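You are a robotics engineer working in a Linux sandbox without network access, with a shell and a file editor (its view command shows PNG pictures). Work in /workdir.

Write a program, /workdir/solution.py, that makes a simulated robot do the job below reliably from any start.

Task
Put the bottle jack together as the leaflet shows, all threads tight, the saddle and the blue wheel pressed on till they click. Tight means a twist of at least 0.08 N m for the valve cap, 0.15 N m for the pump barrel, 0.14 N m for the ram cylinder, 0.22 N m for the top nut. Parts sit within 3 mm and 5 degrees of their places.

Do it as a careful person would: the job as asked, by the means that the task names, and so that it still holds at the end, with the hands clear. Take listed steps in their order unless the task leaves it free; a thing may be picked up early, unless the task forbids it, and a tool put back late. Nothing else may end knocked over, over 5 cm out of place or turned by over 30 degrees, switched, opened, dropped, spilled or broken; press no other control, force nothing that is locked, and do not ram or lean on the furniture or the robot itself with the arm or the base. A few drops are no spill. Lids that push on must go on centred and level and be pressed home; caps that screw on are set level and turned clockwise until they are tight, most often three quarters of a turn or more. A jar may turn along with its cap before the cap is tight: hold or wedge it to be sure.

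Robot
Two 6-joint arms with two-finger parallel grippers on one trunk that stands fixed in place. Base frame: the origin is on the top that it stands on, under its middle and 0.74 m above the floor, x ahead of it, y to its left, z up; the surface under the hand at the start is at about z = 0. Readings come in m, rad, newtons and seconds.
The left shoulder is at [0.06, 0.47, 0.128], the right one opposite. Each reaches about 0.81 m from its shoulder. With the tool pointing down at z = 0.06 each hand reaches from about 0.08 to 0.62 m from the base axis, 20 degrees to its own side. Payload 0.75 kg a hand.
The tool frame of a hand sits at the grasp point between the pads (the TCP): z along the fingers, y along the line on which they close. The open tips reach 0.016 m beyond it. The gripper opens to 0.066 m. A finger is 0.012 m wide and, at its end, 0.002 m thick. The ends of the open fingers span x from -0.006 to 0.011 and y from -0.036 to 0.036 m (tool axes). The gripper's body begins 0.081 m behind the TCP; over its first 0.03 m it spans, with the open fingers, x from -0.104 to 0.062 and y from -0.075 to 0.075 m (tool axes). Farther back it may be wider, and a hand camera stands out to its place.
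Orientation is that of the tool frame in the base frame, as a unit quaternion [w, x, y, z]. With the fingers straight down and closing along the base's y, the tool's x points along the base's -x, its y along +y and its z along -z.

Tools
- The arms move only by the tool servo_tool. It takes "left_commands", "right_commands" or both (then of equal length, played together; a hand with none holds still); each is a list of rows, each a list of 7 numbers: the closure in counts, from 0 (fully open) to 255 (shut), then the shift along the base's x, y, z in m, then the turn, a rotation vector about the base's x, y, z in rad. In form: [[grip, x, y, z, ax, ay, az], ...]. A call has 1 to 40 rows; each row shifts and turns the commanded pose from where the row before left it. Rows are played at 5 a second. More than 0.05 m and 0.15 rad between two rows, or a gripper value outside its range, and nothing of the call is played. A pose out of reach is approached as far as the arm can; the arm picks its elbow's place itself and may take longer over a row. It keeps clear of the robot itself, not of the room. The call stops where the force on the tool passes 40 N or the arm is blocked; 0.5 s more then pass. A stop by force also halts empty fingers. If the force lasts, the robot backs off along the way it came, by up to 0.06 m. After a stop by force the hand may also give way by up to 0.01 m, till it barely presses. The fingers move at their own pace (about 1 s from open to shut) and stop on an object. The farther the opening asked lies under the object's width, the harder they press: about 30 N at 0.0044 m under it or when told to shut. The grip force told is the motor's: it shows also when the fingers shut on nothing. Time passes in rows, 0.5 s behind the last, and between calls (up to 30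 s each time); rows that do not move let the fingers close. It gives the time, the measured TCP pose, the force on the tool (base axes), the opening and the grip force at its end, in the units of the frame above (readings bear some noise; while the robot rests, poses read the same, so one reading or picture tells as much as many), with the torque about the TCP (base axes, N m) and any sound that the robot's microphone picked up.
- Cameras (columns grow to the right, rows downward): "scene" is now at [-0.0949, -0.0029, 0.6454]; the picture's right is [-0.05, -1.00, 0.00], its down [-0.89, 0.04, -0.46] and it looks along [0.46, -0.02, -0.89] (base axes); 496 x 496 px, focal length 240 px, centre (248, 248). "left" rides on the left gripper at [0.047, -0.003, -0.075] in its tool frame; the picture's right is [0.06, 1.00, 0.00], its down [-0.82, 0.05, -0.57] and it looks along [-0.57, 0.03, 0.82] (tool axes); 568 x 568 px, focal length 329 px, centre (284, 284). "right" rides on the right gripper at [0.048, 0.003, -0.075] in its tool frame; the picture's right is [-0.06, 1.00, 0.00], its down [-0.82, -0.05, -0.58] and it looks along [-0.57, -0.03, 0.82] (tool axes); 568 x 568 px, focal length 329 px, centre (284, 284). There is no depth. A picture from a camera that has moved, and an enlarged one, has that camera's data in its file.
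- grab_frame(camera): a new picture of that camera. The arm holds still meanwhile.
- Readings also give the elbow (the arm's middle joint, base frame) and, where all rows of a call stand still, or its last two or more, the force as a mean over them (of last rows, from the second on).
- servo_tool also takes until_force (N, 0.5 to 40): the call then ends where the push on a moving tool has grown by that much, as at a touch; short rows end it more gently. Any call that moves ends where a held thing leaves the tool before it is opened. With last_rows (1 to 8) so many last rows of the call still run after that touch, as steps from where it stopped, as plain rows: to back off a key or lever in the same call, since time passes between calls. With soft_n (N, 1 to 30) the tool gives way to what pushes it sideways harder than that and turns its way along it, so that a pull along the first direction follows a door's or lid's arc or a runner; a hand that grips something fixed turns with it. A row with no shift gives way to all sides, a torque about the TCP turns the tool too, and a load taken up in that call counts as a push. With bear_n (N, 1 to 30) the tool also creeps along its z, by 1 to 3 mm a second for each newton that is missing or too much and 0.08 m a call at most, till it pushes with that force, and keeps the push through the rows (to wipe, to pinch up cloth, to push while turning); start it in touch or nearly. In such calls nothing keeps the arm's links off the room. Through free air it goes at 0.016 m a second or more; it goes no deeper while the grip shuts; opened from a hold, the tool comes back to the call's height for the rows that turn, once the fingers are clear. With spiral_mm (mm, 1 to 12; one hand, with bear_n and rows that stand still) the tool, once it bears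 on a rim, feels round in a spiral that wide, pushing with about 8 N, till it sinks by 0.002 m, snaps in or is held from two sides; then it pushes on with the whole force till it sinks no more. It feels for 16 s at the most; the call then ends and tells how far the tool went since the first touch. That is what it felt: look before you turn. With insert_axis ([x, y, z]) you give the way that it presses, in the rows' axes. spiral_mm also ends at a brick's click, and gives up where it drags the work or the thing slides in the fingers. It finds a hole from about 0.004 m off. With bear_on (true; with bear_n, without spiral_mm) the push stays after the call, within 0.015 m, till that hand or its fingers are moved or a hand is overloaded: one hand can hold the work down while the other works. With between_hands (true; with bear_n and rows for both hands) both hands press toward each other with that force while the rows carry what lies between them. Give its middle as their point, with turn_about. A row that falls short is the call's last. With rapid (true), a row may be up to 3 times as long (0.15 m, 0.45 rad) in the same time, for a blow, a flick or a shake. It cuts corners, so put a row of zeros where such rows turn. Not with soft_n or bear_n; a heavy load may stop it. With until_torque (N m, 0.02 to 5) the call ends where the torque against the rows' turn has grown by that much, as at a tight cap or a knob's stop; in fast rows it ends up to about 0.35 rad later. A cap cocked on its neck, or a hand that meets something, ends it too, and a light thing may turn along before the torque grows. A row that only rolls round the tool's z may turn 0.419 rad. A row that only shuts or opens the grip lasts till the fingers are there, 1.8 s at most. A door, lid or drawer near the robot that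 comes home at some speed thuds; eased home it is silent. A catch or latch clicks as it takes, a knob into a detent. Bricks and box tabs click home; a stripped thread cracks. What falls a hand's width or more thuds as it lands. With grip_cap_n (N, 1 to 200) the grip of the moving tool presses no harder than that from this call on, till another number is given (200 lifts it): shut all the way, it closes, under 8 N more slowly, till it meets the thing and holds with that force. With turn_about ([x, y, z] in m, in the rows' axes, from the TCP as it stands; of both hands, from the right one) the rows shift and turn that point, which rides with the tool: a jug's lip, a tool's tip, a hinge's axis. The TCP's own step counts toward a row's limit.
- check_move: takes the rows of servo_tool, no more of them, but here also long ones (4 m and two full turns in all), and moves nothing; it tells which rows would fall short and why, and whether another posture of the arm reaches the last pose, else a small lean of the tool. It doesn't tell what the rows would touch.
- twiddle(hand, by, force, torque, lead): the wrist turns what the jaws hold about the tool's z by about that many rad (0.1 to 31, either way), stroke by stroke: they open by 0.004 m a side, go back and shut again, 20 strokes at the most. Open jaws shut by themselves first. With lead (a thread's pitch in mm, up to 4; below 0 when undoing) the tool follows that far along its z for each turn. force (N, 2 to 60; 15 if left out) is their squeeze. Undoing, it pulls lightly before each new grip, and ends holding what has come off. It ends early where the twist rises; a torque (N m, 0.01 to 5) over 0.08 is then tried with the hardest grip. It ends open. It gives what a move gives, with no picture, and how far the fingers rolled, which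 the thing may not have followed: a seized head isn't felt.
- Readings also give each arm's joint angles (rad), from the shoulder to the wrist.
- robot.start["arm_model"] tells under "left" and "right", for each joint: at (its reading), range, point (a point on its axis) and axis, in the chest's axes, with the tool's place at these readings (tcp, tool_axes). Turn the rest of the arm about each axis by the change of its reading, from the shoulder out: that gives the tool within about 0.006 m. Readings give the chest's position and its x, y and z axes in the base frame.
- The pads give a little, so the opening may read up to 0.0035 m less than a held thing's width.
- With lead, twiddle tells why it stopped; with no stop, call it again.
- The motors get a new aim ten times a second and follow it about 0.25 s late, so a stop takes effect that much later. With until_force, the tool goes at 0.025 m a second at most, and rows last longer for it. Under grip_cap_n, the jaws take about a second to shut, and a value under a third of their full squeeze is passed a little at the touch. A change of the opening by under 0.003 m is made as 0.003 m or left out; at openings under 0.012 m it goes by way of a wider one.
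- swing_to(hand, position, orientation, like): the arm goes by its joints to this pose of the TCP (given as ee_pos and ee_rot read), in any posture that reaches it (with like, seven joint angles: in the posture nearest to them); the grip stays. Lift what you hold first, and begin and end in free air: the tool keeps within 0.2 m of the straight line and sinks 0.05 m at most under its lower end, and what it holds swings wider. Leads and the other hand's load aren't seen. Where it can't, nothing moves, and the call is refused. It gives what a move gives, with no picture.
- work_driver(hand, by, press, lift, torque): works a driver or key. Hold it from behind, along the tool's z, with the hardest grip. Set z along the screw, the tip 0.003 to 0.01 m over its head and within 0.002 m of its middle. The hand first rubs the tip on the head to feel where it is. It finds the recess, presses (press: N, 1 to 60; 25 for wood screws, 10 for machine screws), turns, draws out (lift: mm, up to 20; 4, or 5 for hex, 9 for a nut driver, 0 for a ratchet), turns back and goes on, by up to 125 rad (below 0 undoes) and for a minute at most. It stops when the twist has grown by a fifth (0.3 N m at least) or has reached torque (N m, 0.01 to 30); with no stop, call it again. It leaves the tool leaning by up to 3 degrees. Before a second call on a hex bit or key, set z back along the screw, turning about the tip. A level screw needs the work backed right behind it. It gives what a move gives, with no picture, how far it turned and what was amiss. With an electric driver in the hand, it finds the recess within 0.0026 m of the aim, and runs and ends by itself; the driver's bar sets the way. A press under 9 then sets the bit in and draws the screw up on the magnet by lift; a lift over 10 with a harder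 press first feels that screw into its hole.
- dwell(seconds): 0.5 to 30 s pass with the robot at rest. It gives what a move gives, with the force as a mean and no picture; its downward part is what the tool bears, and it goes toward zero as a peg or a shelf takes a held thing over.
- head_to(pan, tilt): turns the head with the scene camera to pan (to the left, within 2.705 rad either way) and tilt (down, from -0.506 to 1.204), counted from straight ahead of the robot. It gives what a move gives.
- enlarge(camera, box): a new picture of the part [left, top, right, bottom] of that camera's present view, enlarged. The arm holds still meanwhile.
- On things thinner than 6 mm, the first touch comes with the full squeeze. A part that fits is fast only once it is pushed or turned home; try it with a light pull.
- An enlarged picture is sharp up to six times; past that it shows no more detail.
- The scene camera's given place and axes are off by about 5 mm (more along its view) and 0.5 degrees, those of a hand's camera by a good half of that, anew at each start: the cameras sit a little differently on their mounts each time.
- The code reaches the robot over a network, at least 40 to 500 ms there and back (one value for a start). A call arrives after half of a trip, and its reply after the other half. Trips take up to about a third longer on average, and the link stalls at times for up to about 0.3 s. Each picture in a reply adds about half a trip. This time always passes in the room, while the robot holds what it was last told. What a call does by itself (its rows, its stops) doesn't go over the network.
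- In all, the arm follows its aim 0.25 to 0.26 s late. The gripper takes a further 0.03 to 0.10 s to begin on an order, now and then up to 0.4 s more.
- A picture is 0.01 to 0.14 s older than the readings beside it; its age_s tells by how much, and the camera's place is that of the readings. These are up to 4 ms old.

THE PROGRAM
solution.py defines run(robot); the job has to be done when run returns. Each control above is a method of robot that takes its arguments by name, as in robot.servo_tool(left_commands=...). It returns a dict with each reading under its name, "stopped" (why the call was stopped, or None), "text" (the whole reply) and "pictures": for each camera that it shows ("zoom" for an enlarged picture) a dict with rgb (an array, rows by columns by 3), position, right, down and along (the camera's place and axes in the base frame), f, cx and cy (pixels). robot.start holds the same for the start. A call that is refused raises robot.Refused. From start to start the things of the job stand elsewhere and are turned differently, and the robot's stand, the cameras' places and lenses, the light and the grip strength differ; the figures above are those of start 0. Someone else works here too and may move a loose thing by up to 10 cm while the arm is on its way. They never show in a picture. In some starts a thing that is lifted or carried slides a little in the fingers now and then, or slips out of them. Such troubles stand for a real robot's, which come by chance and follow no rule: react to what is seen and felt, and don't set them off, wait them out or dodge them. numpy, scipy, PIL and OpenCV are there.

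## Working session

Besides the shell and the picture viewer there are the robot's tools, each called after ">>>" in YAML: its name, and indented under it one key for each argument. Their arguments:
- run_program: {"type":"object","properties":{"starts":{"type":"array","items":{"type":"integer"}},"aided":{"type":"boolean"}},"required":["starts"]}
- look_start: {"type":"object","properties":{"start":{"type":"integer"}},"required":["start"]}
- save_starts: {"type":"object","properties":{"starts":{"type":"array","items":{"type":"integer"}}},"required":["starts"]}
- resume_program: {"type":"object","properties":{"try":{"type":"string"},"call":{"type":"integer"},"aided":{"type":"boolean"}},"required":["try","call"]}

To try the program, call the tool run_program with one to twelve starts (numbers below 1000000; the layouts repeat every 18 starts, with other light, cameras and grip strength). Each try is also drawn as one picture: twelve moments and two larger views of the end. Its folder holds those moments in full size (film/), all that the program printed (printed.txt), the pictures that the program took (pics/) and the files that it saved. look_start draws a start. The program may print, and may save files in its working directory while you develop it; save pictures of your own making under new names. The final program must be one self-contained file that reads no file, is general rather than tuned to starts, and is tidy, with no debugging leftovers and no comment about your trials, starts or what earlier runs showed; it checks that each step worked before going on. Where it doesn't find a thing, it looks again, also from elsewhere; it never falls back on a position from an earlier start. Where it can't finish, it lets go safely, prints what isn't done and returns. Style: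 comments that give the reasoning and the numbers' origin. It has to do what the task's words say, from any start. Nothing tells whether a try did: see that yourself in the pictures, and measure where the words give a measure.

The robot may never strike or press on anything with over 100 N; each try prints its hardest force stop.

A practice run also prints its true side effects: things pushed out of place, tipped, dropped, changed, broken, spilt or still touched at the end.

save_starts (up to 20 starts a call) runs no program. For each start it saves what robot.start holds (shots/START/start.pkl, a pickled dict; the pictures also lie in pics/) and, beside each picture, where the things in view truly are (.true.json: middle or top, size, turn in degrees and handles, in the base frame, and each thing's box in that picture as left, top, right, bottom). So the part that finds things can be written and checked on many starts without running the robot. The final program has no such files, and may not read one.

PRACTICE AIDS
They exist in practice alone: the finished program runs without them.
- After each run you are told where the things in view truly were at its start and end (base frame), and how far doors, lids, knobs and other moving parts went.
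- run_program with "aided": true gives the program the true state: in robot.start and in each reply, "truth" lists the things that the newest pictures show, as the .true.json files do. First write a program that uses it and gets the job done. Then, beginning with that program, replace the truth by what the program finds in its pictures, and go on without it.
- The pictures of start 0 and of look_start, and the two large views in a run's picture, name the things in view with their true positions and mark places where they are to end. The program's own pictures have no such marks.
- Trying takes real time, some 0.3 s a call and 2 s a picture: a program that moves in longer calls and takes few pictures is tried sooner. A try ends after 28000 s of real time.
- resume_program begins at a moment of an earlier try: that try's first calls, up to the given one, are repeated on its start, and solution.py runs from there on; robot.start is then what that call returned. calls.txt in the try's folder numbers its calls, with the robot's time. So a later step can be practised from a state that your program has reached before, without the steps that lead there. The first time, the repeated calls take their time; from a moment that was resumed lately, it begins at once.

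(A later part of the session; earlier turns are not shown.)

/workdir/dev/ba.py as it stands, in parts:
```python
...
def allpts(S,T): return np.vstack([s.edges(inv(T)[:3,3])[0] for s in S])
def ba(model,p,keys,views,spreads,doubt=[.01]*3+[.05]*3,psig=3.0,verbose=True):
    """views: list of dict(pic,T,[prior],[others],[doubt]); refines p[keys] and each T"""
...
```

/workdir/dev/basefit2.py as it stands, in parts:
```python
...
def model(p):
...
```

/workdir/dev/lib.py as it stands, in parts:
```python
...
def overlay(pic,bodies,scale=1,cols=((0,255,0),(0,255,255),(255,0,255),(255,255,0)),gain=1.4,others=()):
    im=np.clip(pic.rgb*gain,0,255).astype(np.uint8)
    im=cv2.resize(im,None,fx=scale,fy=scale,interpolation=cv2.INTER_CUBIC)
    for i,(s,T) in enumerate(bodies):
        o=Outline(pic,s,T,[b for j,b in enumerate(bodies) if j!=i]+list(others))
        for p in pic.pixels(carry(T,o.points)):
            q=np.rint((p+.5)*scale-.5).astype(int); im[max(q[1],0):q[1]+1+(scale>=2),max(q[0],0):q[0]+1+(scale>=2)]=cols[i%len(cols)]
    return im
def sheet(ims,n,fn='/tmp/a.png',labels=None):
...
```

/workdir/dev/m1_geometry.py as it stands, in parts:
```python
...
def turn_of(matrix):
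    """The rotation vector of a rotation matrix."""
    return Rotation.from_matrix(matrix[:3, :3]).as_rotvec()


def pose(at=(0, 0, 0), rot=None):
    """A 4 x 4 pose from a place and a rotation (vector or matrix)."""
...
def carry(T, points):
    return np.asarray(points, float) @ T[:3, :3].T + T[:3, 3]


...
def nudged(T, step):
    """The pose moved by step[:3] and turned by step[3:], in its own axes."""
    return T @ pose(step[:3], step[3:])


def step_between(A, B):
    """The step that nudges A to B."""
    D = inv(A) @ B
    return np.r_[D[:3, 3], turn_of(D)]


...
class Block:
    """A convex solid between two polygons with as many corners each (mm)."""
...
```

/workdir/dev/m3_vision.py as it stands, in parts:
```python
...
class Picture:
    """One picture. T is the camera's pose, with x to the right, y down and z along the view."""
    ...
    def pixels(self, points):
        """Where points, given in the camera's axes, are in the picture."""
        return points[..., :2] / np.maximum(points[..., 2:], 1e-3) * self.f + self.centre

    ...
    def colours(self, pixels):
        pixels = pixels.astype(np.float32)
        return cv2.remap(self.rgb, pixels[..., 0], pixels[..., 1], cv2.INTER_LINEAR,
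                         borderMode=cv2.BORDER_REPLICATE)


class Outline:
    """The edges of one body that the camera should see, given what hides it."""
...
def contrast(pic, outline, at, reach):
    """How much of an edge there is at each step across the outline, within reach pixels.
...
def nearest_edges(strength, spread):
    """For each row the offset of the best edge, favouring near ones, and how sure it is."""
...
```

View /tmp/a.png

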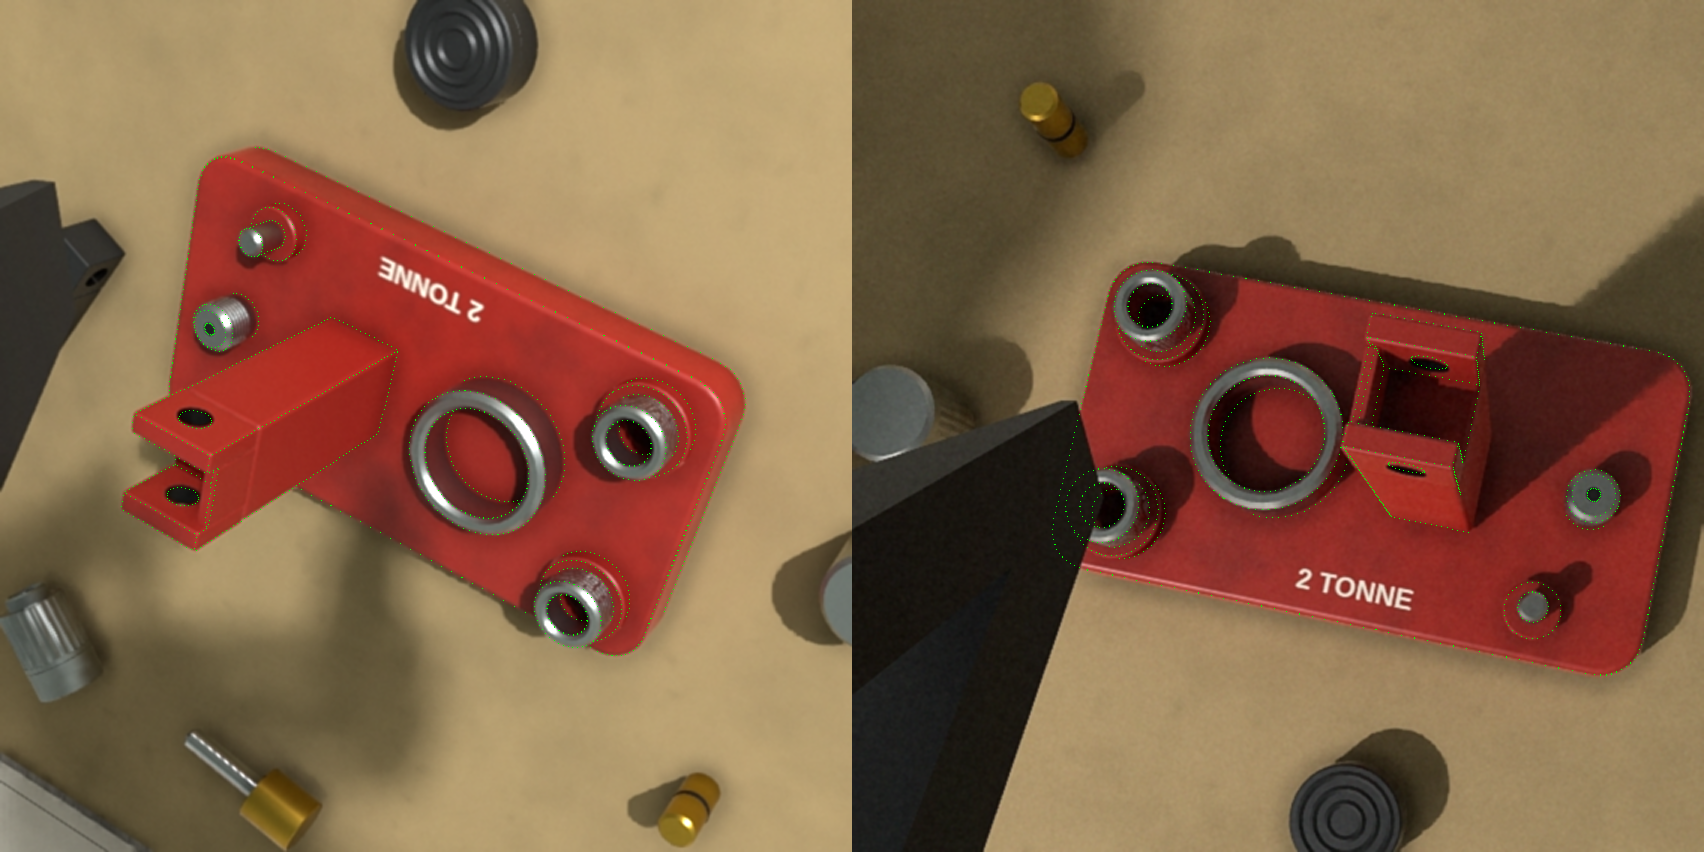

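```bash
cd /workdir/dev; cat > basefit3.py <<'EOF'
from basefit2 import *
p,views=pickle.load(open('basefit.pkl','rb'))
logs={st:pickle.load(open(f'../runs/006_start{st}/log.pkl','rb')) for st in (3,7)}
for v in views: v['pic']=Picture(logs[v['st']][v['k']]['pic'])
fix=dict(px=-67,py=29,rx=-27,sx=65,wx=55,wyy=-33,hxx=23,hz=92,pc=0,pc2=0,rc=0,rc2=0,wc=0,sc=0,ch=1.0)
p.update(fix); p['ph']=17.01
good=[v for v in views if v['share']>0.66 and v['k']]
keys=[k for k in p if k not in fix]
p=ba(model,p,keys,good[::2],[1.5]*8)
S=model(p)
for v in views: v['T'],v['share'],v['info']=fit(v['pic'],S,v['T'],[.01]*3+[.03]*3,reach=6)
pickle.dump((p,[{k:x for k,x in v.items() if k!='pic'} for v in views]),open('basefit3.pkl','wb'))
EOF
export OMP_NUM_THREADS=1 OPENBLAS_NUM_THREADS=1; time python3 basefit3.py 2>&1 | tail -3
cat > kin.py <<'EOF'
from lib import *
p,views=pickle.load(open('basefit3.pkl','rb'))
logs={st:pickle.load(open(f'../runs/006_start{st}/log.pkl','rb')) for st in (3,7)}
def fk(hand,q,frames=False):
    s=1 if hand=='right' else -1
    T=pose((0.06,-s*0.47,0.128),Z*s*q[0]); F=[(T,Z*s)]
    T=T@pose(rot=Y*q[1]); F.append((T,Y))
    T=T@pose((0.06,0,0.3),Y*q[2]); F.append((T,Y))
    T=T@pose((0,0,0.2),Z*s*q[3]); F.append((T,Z*s))
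    T=T@pose((0,0,0.1),Y*q[4]); F.append((T,Y))
    T=T@pose((0,0,0.1047),Z*s*q[5]); F.append((T,Z*s))
    T=T@pose((0,0,0.095))
    return (T,F) if frames else T
def rd(r,hand):
    w=r[hand+'_ee_rot']; return pose(r[hand+'_ee_pos'],Rotation.from_quat([*w[1:],w[0]]).as_matrix())
data={}
for st,B in ((3,pose((0.279,0.058,0),Z*-90*DEG)),(7,pose((0.235,0.009,0),Z*-90*DEG))):
  for hand in ('left','right'):
    D=[]
    for v in views:
        l=logs[v['st']][v['k']]
        if v['st']==st and l['cam']==hand and v['share']>0.6:
            q=np.delete(l['r'][hand+'_joint angles'],2); Tr=rd(l['r'],hand); C=Picture(l['pic']).T
            D.append(dict(q=q,Tr=Tr,C=C,Ctrue=B@inv(v['T']),T=v['T'],B=B,r=l['r']))
    data[st,hand]=D
if __name__=='__main__':
  for (st,hand),D in data.items():
    e=np.array([step_between(fk(hand,d['q']),d['Tr']) for d in D])*np.r_[[1e3]*3,[1/DEG]*3]
    m=np.array([np.r_[(inv(d['Tr'])@d['C'])[:3,3]*1e3,turn_of(inv(d['Tr'])@d['C'])/DEG] for d in D])
    print(st,hand,len(D),'fk-read',e.mean(0),e.std(0),'mount',m.mean(0),m.std(0))
    if st==3:
      for d in D[:12]:
        Tt=d['Ctrue']@inv(d['C'])@d['Tr']
        print('  q',d['q'],'err world',(Tt[:3,3]-d['Tr'][:3,3])*1e3,turn_of(Tt[:3,:3]@d['Tr'][:3,:3].T)/DEG,'tool',step_between(d['Tr'],Tt)*np.r_[[1e3]*3,[1/DEG]*3])
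EOF
python3 kin.py
```

```text
share 0.707 hx=86.67 hy=46.68 cr=11.67 ph=16.94 pz=30.66 pr=10.36 pb=6.31 fr=12.90 fz=22.13 rz=28.22 ro=21.52 ri=16.44 x0=10.37 x1=33.56 wy=14.43 iy=9.07 z1=81.10 z2=100.68 hr=4.19 sz=29.80 sr=6.91 sh=1.79 wz=31.74 wr=4.02 wfr=7.97 wfz=21.34 bx=11.31 bz=96.35
3 left 23 fk-read [ 0.07 -0.14 -0.03  0.01 -0.04 -0.03] [0.28 0.4  0.31 0.06 0.06 0.05] mount [ 47.19  -2.97 -75.25 -28.09 -26.45  83.59] [0.66 0.46 0.24 0.06 0.05 0.04]
  q [ 1.19 -0.13  1.7  -0.11  1.49  0.12] err world [ 2.93  2.62 -5.77] [ 0.59 -0.04  1.05] tool [ 1.42  3.24  6.02 -0.41  0.6  -0.97]
  q [ 1.01  0.09  1.52  0.04  1.49 -0.85] err world [ 2.15  2.52 -6.06] [0.39 0.04 1.  ] tool [ 3.4   1.3   5.87  0.09  0.37 -1.01]
  q [ 0.69 -0.21  1.8   0.18  1.28 -1.75] err world [ 1.6   0.65 -5.54] [0.3  0.59 0.88] tool [ 2.35 -1.05  5.2   0.49  0.04 -0.99]
  q [ 1.22 -0.5   1.99  0.23  1.2   1.36] err world [ 1.82  1.06 -6.95] [0.78 0.35 0.85] tool [-2.86  3.78  5.5  -0.7  -0.24 -0.95]
  q [ 0.71 -0.24  1.88  0.2   1.31 -0.83] err world [ 1.13  1.53 -5.31] [0.39 0.37 0.93] tool [ 2.84  1.21  4.73  0.08  0.42 -0.99]
  q [ 1.14  0.58  0.68 -0.28  1.98 -1.71] err world [ 3.93  2.55 -4.71] [0.35 0.17 1.05] tool [ 3.26 -0.17  5.79  0.64 -0.15 -0.91]
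  q [ 0.97  0.64  0.66 -0.08  1.91 -1.08] err world [ 3.45  2.31 -5.14] [0.53 0.19 1.03] tool [ 3.06  2.25  5.41  0.5   0.36 -1.  ]
  q [ 1.2  -0.1   1.77 -0.18  1.36 -0.39] err world [ 3.16  2.23 -5.78] [ 0.48 -0.07  1.05] tool [ 2.57  1.78  6.21 -0.08  0.69 -0.93]
  q [ 0.92  0.    1.33 -0.18  1.69 -1.44] err world [ 3.28  1.43 -5.6 ] [0.38 0.37 0.97] tool [ 2.37  0.57  6.18  0.67  0.15 -0.86]
  q [ 1.24  0.15  1.38 -0.29  1.7  -0.65] err world [ 2.86  3.01 -5.74] [ 0.3  -0.4   1.03] tool [ 2.17  0.72  6.71 -0.05  0.58 -0.99]
  q [ 1.24 -0.02  1.84 -0.27  1.09  0.72] err world [ 4.18  3.23 -5.58] [0.52 0.03 1.04] tool [ 0.46  4.71  6.06 -0.72  0.38 -0.82]
  q [ 1.29  0.48  0.87 -0.16  1.68  2.48] err world [ 2.73  2.02 -6.68] [ 0.8  -0.09  1.07] tool [-2.83 -0.51  6.92 -0.2  -0.98 -0.89]
3 right 14 fk-read [ 0.05  0.06 -0.26 -0.   -0.06  0.04] [0.41 0.28 0.25 0.05 0.08 0.07] mount [ 47.77   2.82 -76.19 -26.84 -28.5   90.17] [0.4  0.39 0.33 0.05 0.06 0.06]
  q [ 1.23  0.67  0.69 -0.22  1.7  -1.4 ] err world [-3.38 10.67 -0.41] [ 1.09 -3.86  2.79] tool [-8.49 -7.3  -0.32  3.47  2.38 -2.49]
  q [ 0.96 -0.04  1.46  0.24  1.61  0.21] err world [ 1.35  6.16 -5.66] [ 0.24 -4.41  2.03] tool [-4.88  1.85  6.68  2.76 -2.66 -2.99]
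  q [0.98 0.64 0.72 0.33 1.98 0.25] err world [-3.79  8.68 -8.5 ] [ 0.47 -3.92  1.74] tool [-6.12  6.22  9.26  3.03 -2.5  -1.78]
  q [ 1.2   0.72  0.66 -0.12  1.52 -2.08] err world [-5.02 11.05 -0.23] [ 1.1  -3.96  2.7 ] tool [ -3.73 -11.5    1.13   1.24   3.64  -3.07]
  q [ 1.43  0.3   1.32 -0.62  1.32 -1.78] err world [-7.59 13.64  4.25] [ 1.05 -3.71  4.28] tool [ -1.81 -14.87  -6.1    2.94   3.7   -3.29]
  q [1.02 0.39 0.72 0.42 1.9  1.21] err world [-3.14  7.46 -7.92] [ 1.08 -3.73  0.83] tool [ 0.63  4.68 10.29 -0.73 -3.26 -2.14]
  q [1.2  0.55 0.73 0.24 1.57 2.19] err world [-5.57  8.27 -3.89] [ 1.47 -3.89  1.64] tool [ 7.94 -0.45  7.16 -3.17 -0.76 -3.06]
  q [0.86 0.35 1.18 0.68 1.55 1.11] err world [ -3.98   7.48 -10.48] [-0.12 -4.13  1.49] tool [-1.47  1.92 13.26  0.45 -3.22 -2.95]
  q [ 0.91  0.23  0.99  0.15  1.9  -1.04] err world [ 0.04  7.51 -6.61] [ 0.49 -4.24  1.54] tool [-5.89 -3.48  7.29  3.83  1.39 -2.  ]
  q [ 1.12  0.18  1.02 -0.12  1.35 -2.09] err world [-2.64  8.23  1.8 ] [ 0.85 -4.57  1.82] tool [-2.05 -8.49  1.28  1.62  3.43 -3.25]
  q [ 1.32  0.29  1.02 -0.14  1.82  0.05] err world [-0.82  9.31 -2.18] [ 1.36 -3.72  2.47] tool [-8.49  4.11  1.8   3.02 -2.83 -2.16]
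  q [ 1.26  0.28  0.91 -0.21  1.95 -0.23] err world [-0.34  8.45 -1.71] [ 1.05 -3.85  2.17] tool [-8.34  1.88  1.16  3.7  -1.99 -1.72]
7 left 23 fk-read [ 0.17 -0.13 -0.17 -0.   -0.03 -0.08] [0.48 0.35 0.31 0.09 0.08 0.05] mount [ 47.29  -2.45 -75.12 -28.1  -26.42  83.63] [0.51 0.63 0.24 0.08 0.07 0.04]
7 right 17 fk-read [ 0.09  0.02 -0.03  0.   -0.05  0.04] [0.33 0.43 0.23 0.06 0.03 0.05] mount [ 47.36   2.93 -76.11 -26.85 -28.54  90.16] [0.52 0.44 0.18 0.06 0.07 0.03]
real	0m17.929s
user	0m17.141s
sys	0m0.700s
```

```bash
cd /workdir/dev; cat > kin2.py <<'EOF'
from kin import *
def ik(hand,T,q):
    q=q.copy()
    for _ in range(4):
        T0=fk(hand,q); J=np.array([step_between(T0,fk(hand,q+1e-6*e))/1e-6 for e in np.eye(6)]).T
        q+=np.linalg.solve(J,step_between(T0,T))
    return q
def grav(hand,q):
    T,F=fk(hand,q,True)
    ms=[(1,0.8,(0.02,0,0.2)),(2,0.35,(0,0,0.1)),(3,0.3,(0,0,0.05)),(4,0.12,(0,0,0.05)),(5,0.6,(0,0,-0.01))]
    tau=np.zeros(6)
    for j,m,c in ms:
        p=carry(F[j][0],c)
        for k in range(j+1):
            tau[k]+=(F[k][0][:3,:3]@F[k][1])@np.cross(p-F[k][0][:3,3],-9.81*m*Z)
    return tau
for (st,hand),D in data.items():
    M=pose(np.mean([(inv(d['Tr'])@d['C'])[:3,3] for d in D],0),np.mean([turn_of(inv(d['Tr'])@d['C']) for d in D],0))
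    for d in D: d['M']=M; d['qq']=ik(hand,d['C']@inv(M),d['q']); d['g']=grav(hand,d['qq'])
def run(st,hand,use):
    D=data[st,hand]
    def res(x,raw=False):
        out=[]
        for d in D:
            q=d['qq']+x[:6]*DEG
            if 'g' in use: q=q+x[15:21]*DEG*d['g']
            if 'b' in use: q=q+x[21:27]*DEG*np.tanh(d['g']/0.05)
            if 's' in use: q=q+x[27:33]*DEG*(d['qq']-np.mean([e['qq'] for e in D],0))
            C=nudged(fk(hand,q)@d['M'],x[6:12]*np.r_[[MM]*3,[DEG]*3])
            B=nudged(d['B'],[x[12]*MM,x[13]*MM,0,0,0,x[14]*DEG])
            out.append(step_between(inv(C)@B,d['T'])*np.r_[[1e3]*3,[1/DEG]*3])
        out=np.array(out)
        if raw: return out
        return np.r_[(out/[.4,.4,.8,.2,.2,.1]).ravel(),x[:6]/3,x[6:9]/3,x[9:12]/.3,x[12:14]/.3,x[14]/.3,x[15:]/1]
    r=least_squares(res,np.zeros(33),loss='soft_l1'); x=r.x
    print(st,hand,use,'rms',res(x,True).std(0),'off',x[:6],'cam',x[6:12],'base',x[12:15],*([x[15:21]] if 'g' in use else []),*([x[21:27]] if 'b' in use else []),*([x[27:33]] if 's' in use else []))
    return res(x,True)
if __name__=='__main__':
  for k in data:
    for use in ('','g','gb','gbs'): run(*k,use)
EOF
export OMP_NUM_THREADS=1 OPENBLAS_NUM_THREADS=1; python3 kin2.py
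```

```text
3 left  rms [0.18 0.21 0.36 0.14 0.05 0.02] off [-0.42  0.02  0.35 -0.1   0.26  0.58] cam [ 0.9  -2.    3.17 -0.09  0.09  0.05] base [-0.65 -0.17  0.01]
3 left g rms [0.18 0.21 0.31 0.13 0.06 0.03] off [-0.39  0.28  0.95 -0.12  0.22  0.59] cam [ 0.9  -1.84  2.86 -0.12  0.09  0.05] base [-0.22 -0.1  -0.01] [-0.   -0.03 -0.21 -0.19  0.06  0.  ]
3 left gb rms [0.18 0.21 0.31 0.13 0.06 0.03] off [-0.39  0.26  0.86 -0.11  0.22  0.58] cam [ 0.89 -1.84  2.86 -0.12  0.09  0.05] base [-0.21 -0.09 -0.01] [-0.   -0.03 -0.21 -0.26  0.02  0.  ] [0.   0.03 0.09 0.01 0.01 0.  ]
3 left gbs rms [0.13 0.18 0.32 0.13 0.06 0.03] off [-0.38  0.5   0.57 -0.1   0.15  0.56] cam [ 0.89 -1.71  2.4  -0.11  0.1   0.05] base [-0.04 -0.02 -0.03] [-0.   -0.08 -0.1   0.08  0.07 -0.  ] [-0.    0.06  0.06  0.01  0.    0.  ] [-0.19  0.23  0.    0.13  0.07 -0.03]
3 right  rms [0.29 0.3  0.43 0.12 0.1  0.06] off [ 2.01  0.15 -0.27 -3.26 -2.23 -1.41] cam [-0.24 -1.47  4.03  0.08 -0.2  -0.15] base [-1.54  0.17  0.41]
3 right g rms [0.32 0.31 0.51 0.14 0.09 0.05] off [ 1.96 -0.44 -0.41 -3.21 -2.19 -1.36] cam [-0.2  -2.34  6.13  0.18 -0.2  -0.15] base [-0.6   0.15  0.3 ] [-0.    0.02  0.12  0.76  0.31  0.  ]
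3 right gb rms [0.31 0.31 0.52 0.14 0.09 0.05] off [ 1.96 -0.41 -0.38 -3.21 -2.18 -1.34] cam [-0.19 -2.37  6.22  0.19 -0.2  -0.14] base [-0.56  0.15  0.29] [ 0.    0.02  0.13  0.88  0.39 -0.  ] [ 0.   -0.05 -0.04 -0.02 -0.02  0.  ]
3 right gbs rms [0.29 0.27 0.38 0.15 0.09 0.05] off [ 1.93 -0.12 -0.12 -3.23 -2.12 -1.41] cam [-0.24 -2.8   7.05  0.18 -0.21 -0.15] base [-0.15  0.09  0.32] [ 0.   -0.06  0.08  0.06  0.13 -0.  ] [ 0.   -0.01 -0.01 -0.04 -0.01 -0.  ] [ 0.26  0.32 -0.13 -0.49 -0.24 -0.02]
7 left  rms [0.23 0.2  0.3  0.14 0.05 0.04] off [-0.15  0.24  0.13 -0.91  1.05 -1.23] cam [-0.46  1.3   0.7   0.04 -0.1  -0.05] base [-0.35 -0.12  0.31]
7 left g rms [0.22 0.2  0.31 0.14 0.05 0.03] off [-0.14  0.38 -0.2  -0.91  1.08 -1.24] cam [-0.43  1.24  0.78  0.03 -0.1  -0.05] base [-0.16 -0.08  0.3 ] [ 0.   -0.02  0.08  0.01 -0.08  0.  ]
7 left gb rms [0.22 0.2  0.31 0.14 0.05 0.03] off [-0.14  0.34 -0.2  -0.91  1.08 -1.25] cam [-0.43  1.23  0.77  0.03 -0.1  -0.05] base [-0.16 -0.08  0.29] [ 0.   -0.02  0.09  0.11 -0.08 -0.  ] [ 0.    0.04 -0.02 -0.02 -0.    0.  ]
7 left gbs rms [0.18 0.17 0.31 0.13 0.04 0.03] off [-0.12  0.48  0.03 -0.92  0.95 -1.21] cam [-0.49  1.41  0.12  0.02 -0.1  -0.05] base [ 0.   -0.03  0.3 ] [ 0.   -0.04  0.02  0.03  0.09 -0.  ] [-0.    0.05  0.   -0.01  0.01  0.  ] [-0.21  0.11  0.03 -0.05  0.11 -0.02]
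7 right  rms [0.22 0.18 0.45 0.1  0.1  0.07] off [-1.15 -0.3   0.26  1.72  1.19  3.59] cam [ 3.16 -0.14  0.37 -0.21 -0.28 -0.15] base [-0.1   0.   -0.68]
7 right g rms [0.22 0.18 0.42 0.11 0.09 0.06] off [-1.17 -0.34  0.31  1.76  1.23  3.6 ] cam [ 3.18 -0.49  0.97 -0.19 -0.28 -0.15] base [-0.09 -0.   -0.71] [-0.   -0.01 -0.02  0.28  0.24  0.  ]
7 right gb rms [0.22 0.18 0.42 0.11 0.09 0.06] off [-1.17 -0.31  0.29  1.76  1.23  3.6 ] cam [ 3.18 -0.49  0.97 -0.19 -0.28 -0.15] base [-0.09 -0.   -0.71] [ 0.   -0.01 -0.02  0.29  0.25  0.  ] [-0.   -0.03  0.03 -0.   -0.    0.  ]
7 right gbs rms [0.22 0.19 0.37 0.12 0.09 0.05] off [-1.18  0.12  0.51  1.73  1.26  3.59] cam [ 3.08 -0.53  1.13 -0.19 -0.27 -0.15] base [-0.14  0.01 -0.7 ] [ 0.   -0.11 -0.11 -0.05  0.16  0.  ] [ 0.    0.01  0.06  0.   -0.   -0.  ] [-0.    0.59  0.03 -0.21 -0.07 -0.02]
```

```bash
cd /workdir
cat > solution.py <<'EOF'
import numpy as np, pickle
from scipy.spatial.transform import Rotation as R
def q(Rm):
    x=Rm.as_quat(); return [x[3],x[0],x[1],x[2]]
D=R.from_quat([0,1,0,0])
def run(robot):
    log=[]
    def snap(tag,cam,zoom=None):
        r=robot.dwell(seconds=0.5); r.pop('truth',None)
        g=robot.grab_frame(camera=cam)['pictures'][cam] if zoom is None else robot.enlarge(camera=cam,box=zoom)['pictures']['zoom']
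        log.append(dict(tag=tag,cam=cam,pic=g,r=r))
    robot.swing_to(hand='right',position=[0.2,-0.4,0.22],orientation=q(R.from_rotvec([0,0.5,0])*D))
    robot.swing_to(hand='left',position=[0.2,0.3,0.22],orientation=q(R.from_rotvec([0,0.5,0])*D))
    for g in (0,60,120,180,220,255,0):
        r=robot.servo_tool(left_commands=[[g,0,0,0,0,0,0]],right_commands=[[g,0,0,0,0,0,0]])
        print(g,r['left_width'],r['right_width'],r['clock'])
        snap(('own',g),'left'); snap(('own',g),'right')
    robot.swing_to(hand='left',position=[0.22,0.08,0.22],orientation=q(D))
    Rr=R.from_rotvec([0,0,np.pi/2-0.3])*R.from_rotvec([0,-0.95,0])*D
    r=robot.swing_to(hand='right',position=[0.14,-0.17,0.24],orientation=q(Rr))
    for yaw in (-0.3,-0.3-np.pi/2,-0.3-np.pi,-0.3+np.pi/2,-1.1):
        try: robot.swing_to(hand='left',position=[0.22,0.08,0.22],orientation=q(R.from_rotvec([0,0,yaw])*D))
        except robot.Refused as e: print(e); continue
        for g in (0,180):
            robot.servo_tool(left_commands=[[g,0,0,0,0,0,0]])
            snap(('ext',yaw,g),'right',[134,100,434,400])
        snap(('extfull',yaw,g),'right')
    pickle.dump(log,open('log.pkl','wb'))
EOF
```

```text
(no output)
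```

>>> run_program:
  starts: [7]

```text
start 7: the program ran to its end; ended at 118 s after 84 calls; force stops 0; side effects: none; picture: runs/007_start7/film.png
truly, at the start (base frame, m): jack base middle [0.235, 0.009, 0.051], turned -90.0 degrees; check valve middle [0.208, -0.243, 0.012], turned -177.0 degrees; copper washer middle [0.343, 0.158, 0.017], turned -91.0 degrees; return spring middle [0.441, -0.229, 0.01], turned -162.0 degrees; pump plunger middle [0.328, -0.07, 0.021], turned 6.0 degrees; tank seal middle [0.363, 0.296, 0.019], turned -91.0 degrees; tank seal middle [0.362, 0.216, 0.019], turned -91.0 degrees; jack ram middle [0.393, -0.21, 0.073], turned -112.0 degrees; oil tank middle [0.473, 0.281, 0.045], turned -148.0 degrees; pump lever middle [0.36, 0.039, 0.009], turned 16.0 degrees; pivot pin middle [0.327, -0.153, 0.01], turned 114.0 degrees; jack handle middle [0.075, -0.26, 0.011], turned -167.0 degrees; valve cap middle [0.17, 0.351, 0.013], turned 36.0 degrees; valve cap middle [0.254, 0.422, 0.013], turned -14.0 degrees; pump barrel middle [0.105, -0.063, 0.013], turned 46.0 degrees; ram cylinder middle [0.189, 0.236, 0.015], turned -14.0 degrees
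truly, at the end (base frame, m): jack base middle [0.235, 0.009, 0.051], turned -90.0 degrees; check valve middle [0.138, 0.005, 0.012], turned 72.0 degrees; copper washer middle [0.343, 0.158, 0.017], turned -91.0 degrees; pump plunger middle [0.328, -0.07, 0.021], turned 6.0 degrees; tank seal middle [0.363, 0.296, 0.019], turned -91.0 degrees; tank seal middle [0.362, 0.216, 0.019], turned -91.0 degrees; jack ram middle [0.393, -0.21, 0.073], turned -112.0 degrees; oil tank middle [0.473, 0.281, 0.045], turned -148.0 degrees; pump lever middle [0.36, 0.039, 0.009], turned 16.0 degrees; pivot pin middle [0.327, -0.153, 0.01], turned 114.0 degrees; jack handle middle [0.075, -0.26, 0.011], turned -167.0 degrees; valve cap middle [0.17, 0.351, 0.013], turned 36.0 degrees; valve cap middle [0.254, 0.422, 0.013], turned -14.0 degrees; pump barrel middle [0.105, -0.063, 0.013], turned 46.0 degrees; ram cylinder middle [0.189, 0.236, 0.015], turned -14.0 degrees; top nut middle [0.076, 0.251, 0.013], turned -72.0 degrees
0 0.0659 0.0659 5.5
60 0.05 0.05 11.4
120 0.035 0.035 17.5
180 0.019 0.019 23.7
220 0.0101 0.0101 29.6
255 0.0 0.0 35.6
0 0.0659 0.0659 42.4
```

```bash
cd /workdir/dev; cat > /tmp/m.py <<'EOF'
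import sys; sys.path.insert(0,'/workdir/dev')
from lib import *
log=pickle.load(open('../runs/007_start7/log.pkl','rb'))
br=lambda l:(255*(l['pic']['rgb']/255.)**0.55).astype(np.uint8)
ks=[0,4,8,15,18,21,14,17,16]
sheet([br(log[k]) for k in ks],3,labels=[(k,log[k]['tag']) for k in ks])
EOF
python3 /tmp/m.py
```

```text
(no output)
```

View /tmp/a.png

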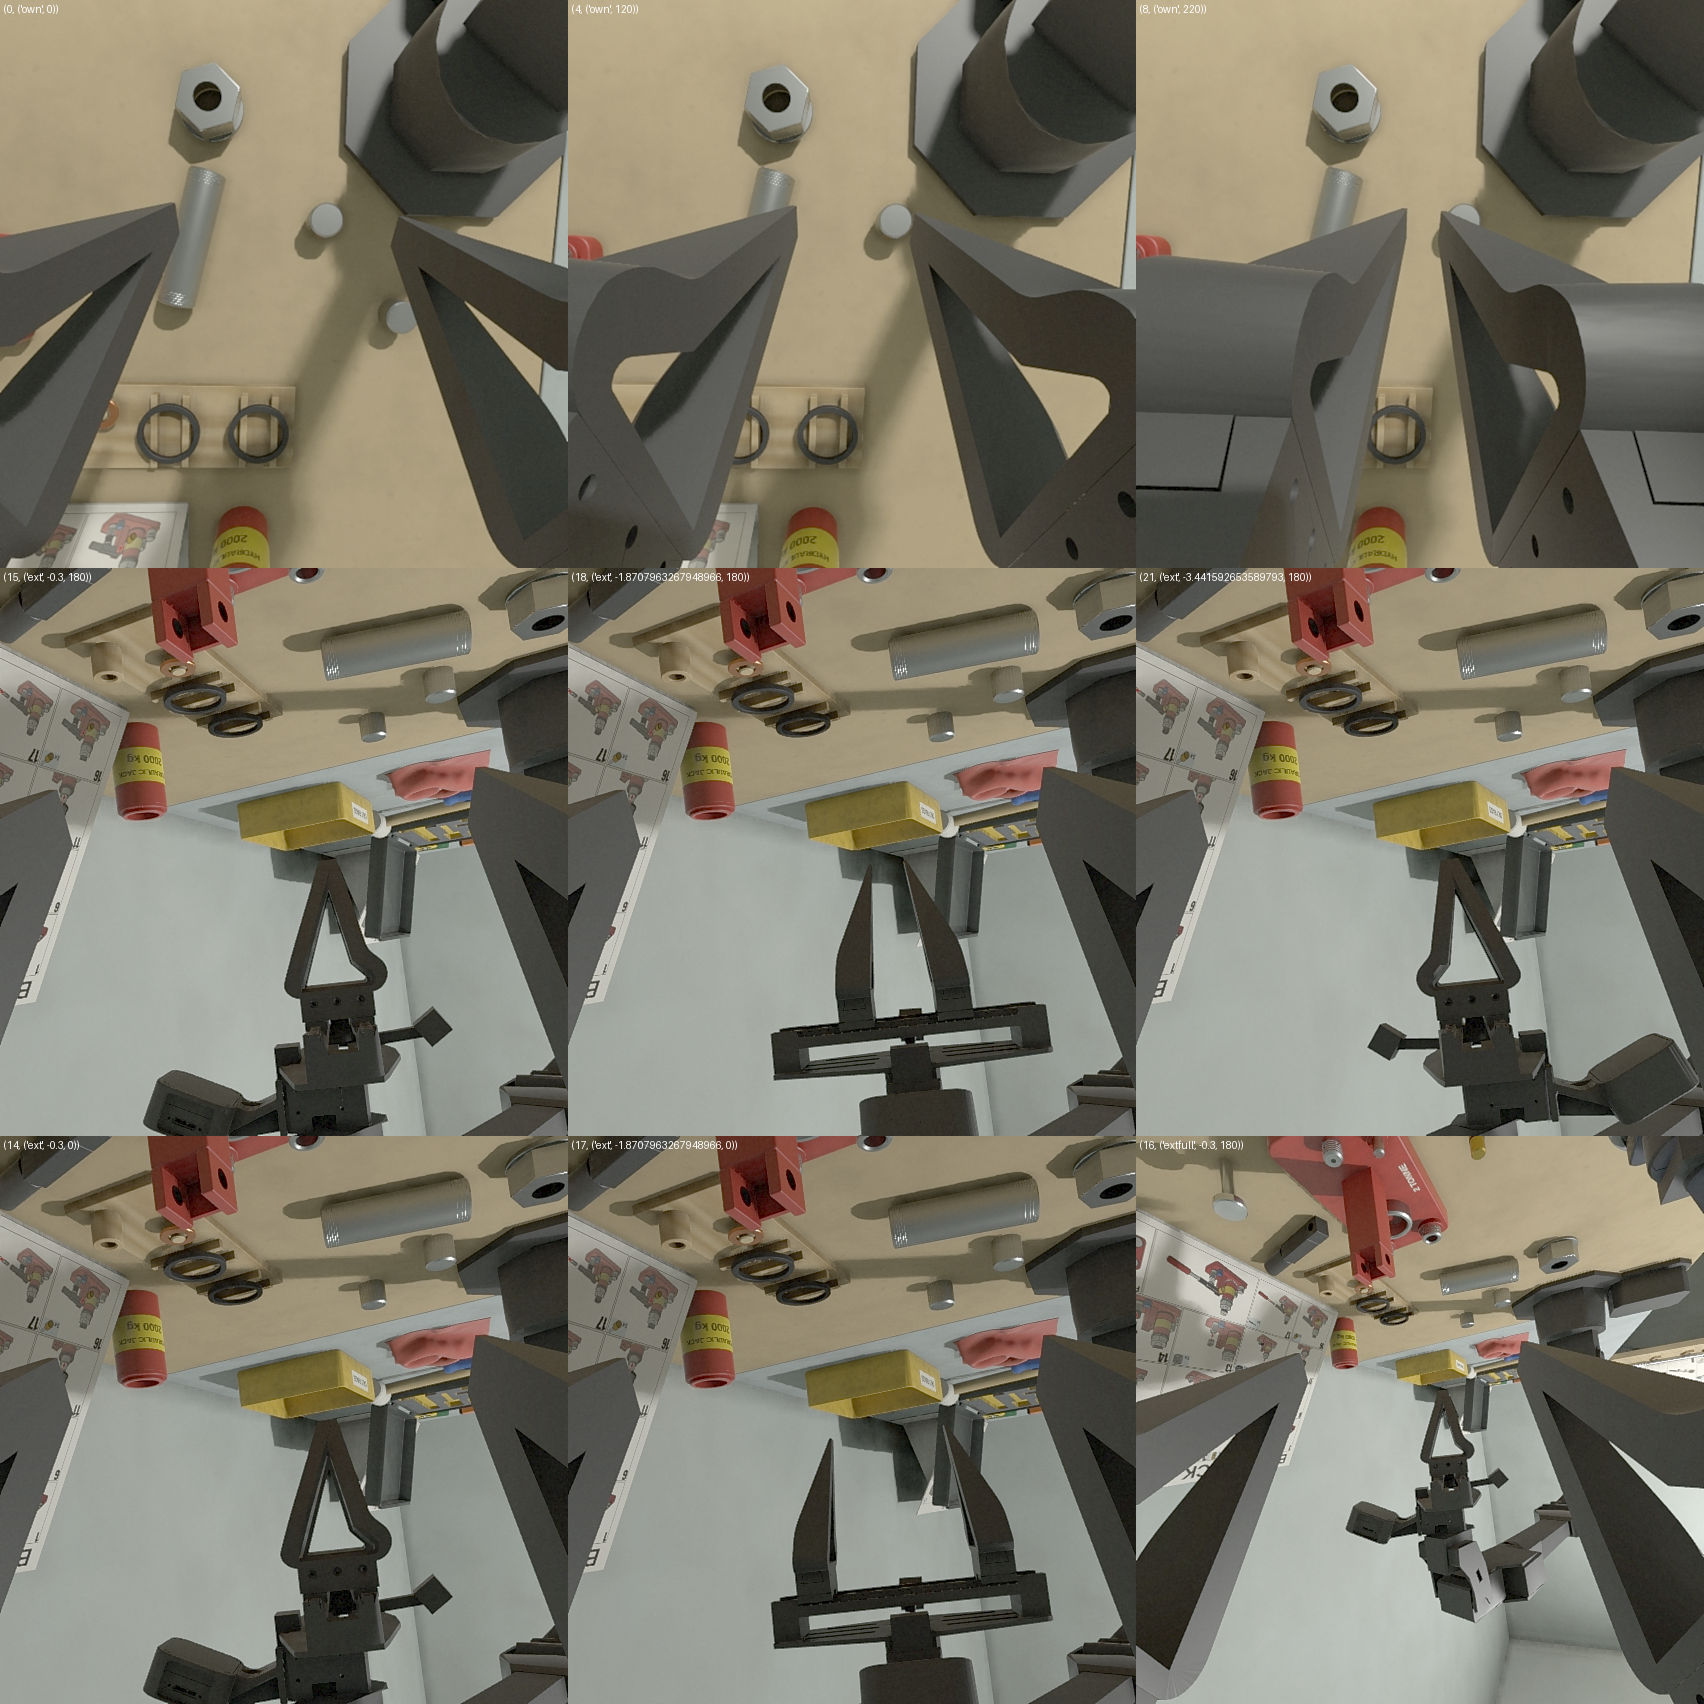

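```bash
cd /workdir/dev; cat > fing.py <<'EOF'
from kin import *
def ik(hand,T,q):
    q=q.copy()
    for _ in range(4):
        T0=fk(hand,q); J=np.array([step_between(T0,fk(hand,q+1e-6*e))/1e-6 for e in np.eye(6)]).T
        q+=np.linalg.solve(J,step_between(T0,T))
    return q
OFF={'left':np.array([-0.15,0.24,0.13,-0.91,1.05,-1.23])*DEG,'right':np.array([-1.15,-0.3,0.26,1.72,1.19,3.59])*DEG}
CAM={'left':np.array([-0.46,1.3,0.7,0.04,-0.1,-0.05]),'right':np.array([3.16,-0.14,0.37,-0.21,-0.28,-0.15])}
M={h:pose(np.mean([(inv(d['Tr'])@d['C'])[:3,3] for d in data[7,h]],0),np.mean([turn_of(inv(d['Tr'])@d['C']) for d in data[7,h]],0)) for h in OFF}
MT={h:nudged(M[h],CAM[h]*np.r_[[MM]*3,[DEG]*3]) for h in OFF}
flog=pickle.load(open('../runs/007_start7/log.pkl','rb'))
def tool(l,h): return fk(h,np.delete(l['r'][h+'_joint angles'],2)+OFF[h])
def cam(l):
    h=l['cam']; return fk(h,ik(h,Picture(l['pic']).T@inv(M[h]),np.delete(l['r'][h+'_joint angles'],2))+OFF[h])@MT[h]
if __name__=='__main__':
    for h in M: print(h,M[h].round(4).tolist(),MT[h][:3,3]*1e3)
    ims=[]
    for k,ax,val in ((15,0,-9.5),(18,1,0)):
        l=flog[k]; pic=Picture(l['pic']); T=inv(cam(l))@tool(l,'left'); print(inv(T)[:3,3])
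        s=4; u,v=np.meshgrid(np.arange(-115*s,100*s)/s,np.arange(-150*s,30*s)/s)
        P=np.stack([u,np.full_like(u,val),v] if ax==0 else [np.full_like(u,val),u,v],-1)*MM
        im=(255*(pic.colours(pic.pixels(carry(T,P)))/255)**.55).astype(np.uint8)
        for a in range(-110,100,10):
            im[::3,(a+115)*s]=(255,0,0) if a%50==0 else (0,120,255); cv2.putText(im,str(a),((a+115)*s-10,12),0,.35,(255,0,0))
        for a in range(-140,30,10):
            im[(a+150)*s,::3]=(255,0,0) if a%50==0 else (0,120,255); cv2.putText(im,str(a),(0,(a+150)*s),0,.35,(255,0,0))
        ims.append(im)
    sheet(ims,2)
EOF
python3 fing.py
```

```text
left [[0.0599, -0.8168, -0.5738, 0.0473], [0.9982, 0.0487, 0.0349, -0.0025], [-0.0006, -0.5749, 0.8182, -0.0751], [0.0, 0.0, 0.0, 1.0]] [ 45.8   -2.82 -75.29]
right [[-0.0591, -0.8168, -0.5739, 0.0474], [0.9983, -0.048, -0.0345, 0.0029], [0.0007, -0.5749, 0.8182, -0.0761], [0.0, 0.0, 0.0, 1.0]] [ 47.08   6.08 -75.72]
[ 0.   -0.36 -0.04]
[-0.36 -0.01 -0.04]
```

View /tmp/a.png

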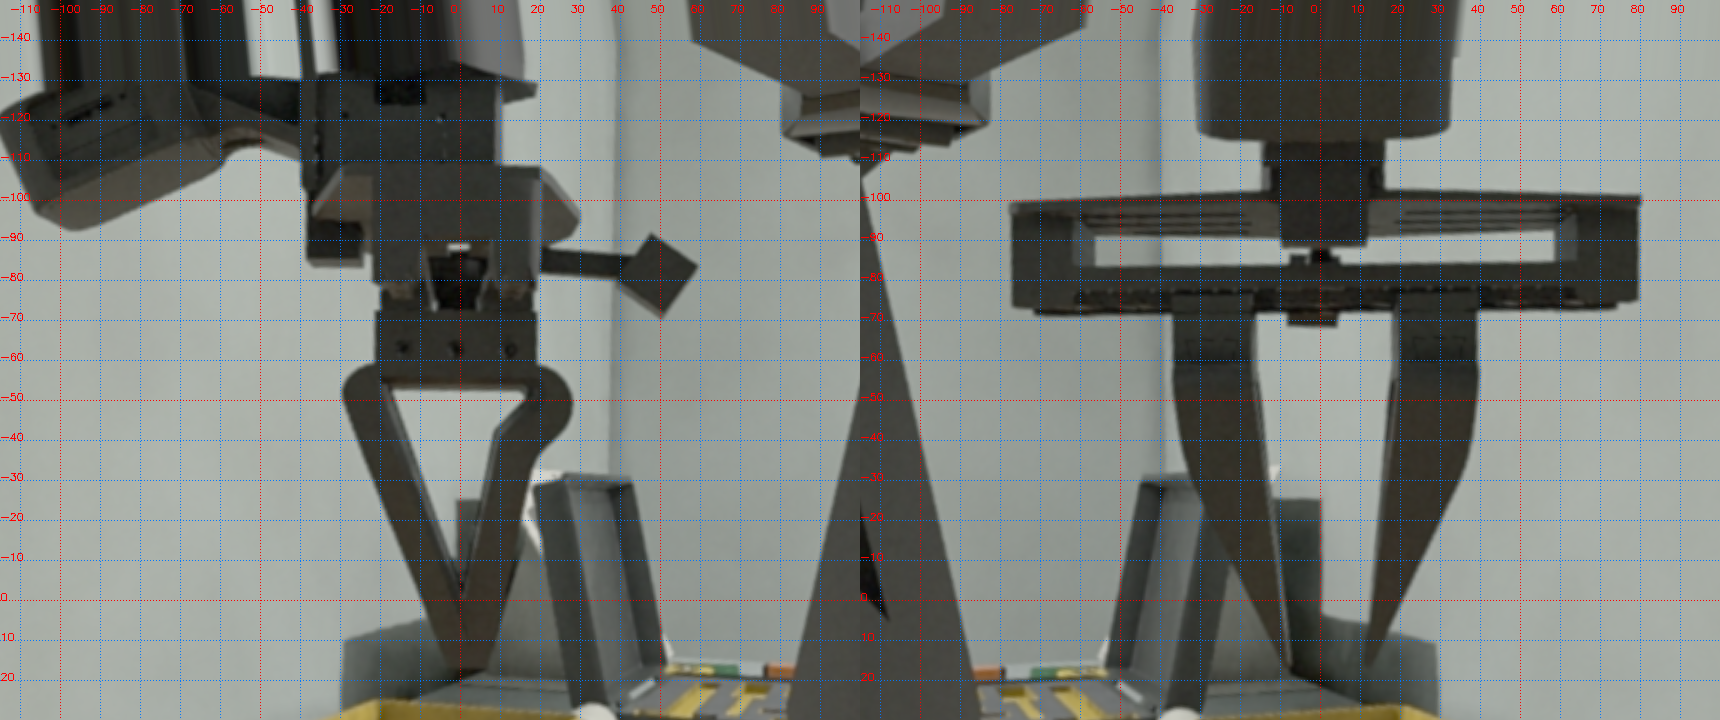

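```bash
cd /workdir/dev; cat > fing2.py <<'EOF'
from fing import *
import ba as B
def finger(p,w):
    g=type('g',(),p); S=[]
    secs=[(g.z0,g.xb0,g.xf0,g.i0,g.o0),(-30,g.xb1,g.xf1,g.i1,g.o1),(-44,-26.5,g.xf2,g.i2,27),(-52,-29,g.xf3,g.i3,28),(-75,-21,g.xf4,g.i3,28)]
    for s in (-1,1):
        rect=[[(g.dx+x,g.dy+s*(w*500+y),z) for x,y in ((xb,i),(xf,i),(xf,o),(xb,o))] for z,xb,xf,i,o in secs]
        S+=[Block(FINGER,a,b) for a,b in zip(rect,rect[1:])]
    return S
P=dict(z0=16.01,xb0=-2.5,xf0=6.5,i0=0.01,o0=1.51,xb1=-21,xf1=17.3,i1=4.3,o1=21,xf2=27,i2=5.7,xf3=28,i3=6.5,xf4=20,dx=0,dy=0)
ims=[]
for h in ('left','right'):
    views=[l for l in flog if l['tag'][0]=='own' and l['cam']==h and l['tag'][1]<200]
    for l in views: l['P']=Picture(l['pic'])
    keys='z0 xb0 xf0 i0 o0 xb1 xf1 i1 o1 dy'.split()
    p=dict(P); T=inv(MT[h])
    for spread in [8]*3+[4]*3+[2]*4+[1.5]*4:
        H=np.eye(len(keys))/9; g=np.zeros(len(keys))
        for l in views:
            w=l['r'][h+'_width']; S=finger(p,w); pic=l['P']; o=Outline(pic,S,T); seen=carry(T,o.points); at=pic.pixels(seen)
            miss,sure=nearest_edges(contrast(pic,o,at,int(2*spread)+2),spread)
            K=np.array([np.sum((pic.pixels(carry(T,B.allpts(finger({**p,k:p[k]+1e-5},w),T)[o.index]))-at)*o.normal,1)/1e-5 for k in keys]).T
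            ww=(o.weight==1)*(o.points[:,2]>-0.025)*sure/(1+(miss/(.7*spread))**2)**2
            H+=(K.T*ww)@K; g+=(K.T*ww)@miss
        for k,x in zip(keys,np.linalg.solve(H,g)): p[k]+=x
    print(h,{k:round(float(p[k]),2) for k in keys},np.sqrt(np.diag(np.linalg.inv(H))))
    for l in views[0:4:2][:3 if h=='left' else 1]: ims.append(overlay(l['P'],[(finger(p,l['r'][h+'_width']),T)],gain=2))
sheet(ims,3)
EOF
python3 fing2.py
```

```text
left {'z0': 16.4, 'xb0': -1.74, 'xf0': 8.37, 'i0': -0.07, 'o0': 1.41, 'xb1': -18.34, 'xf1': 16.87, 'i1': 4.61, 'o1': 23.95, 'dy': 0.49} [0.31 0.19 0.16 0.08 0.38 0.33 0.23 0.14 0.74 0.02]
right {'z0': 16.82, 'xb0': -1.67, 'xf0': 8.51, 'i0': 0.05, 'o0': 1.23, 'xb1': -17.71, 'xf1': 18.08, 'i1': 4.44, 'o1': 21.39, 'dy': -0.16} [0.32 0.18 0.16 0.08 0.35 0.31 0.2  0.13 0.61 0.02]
```

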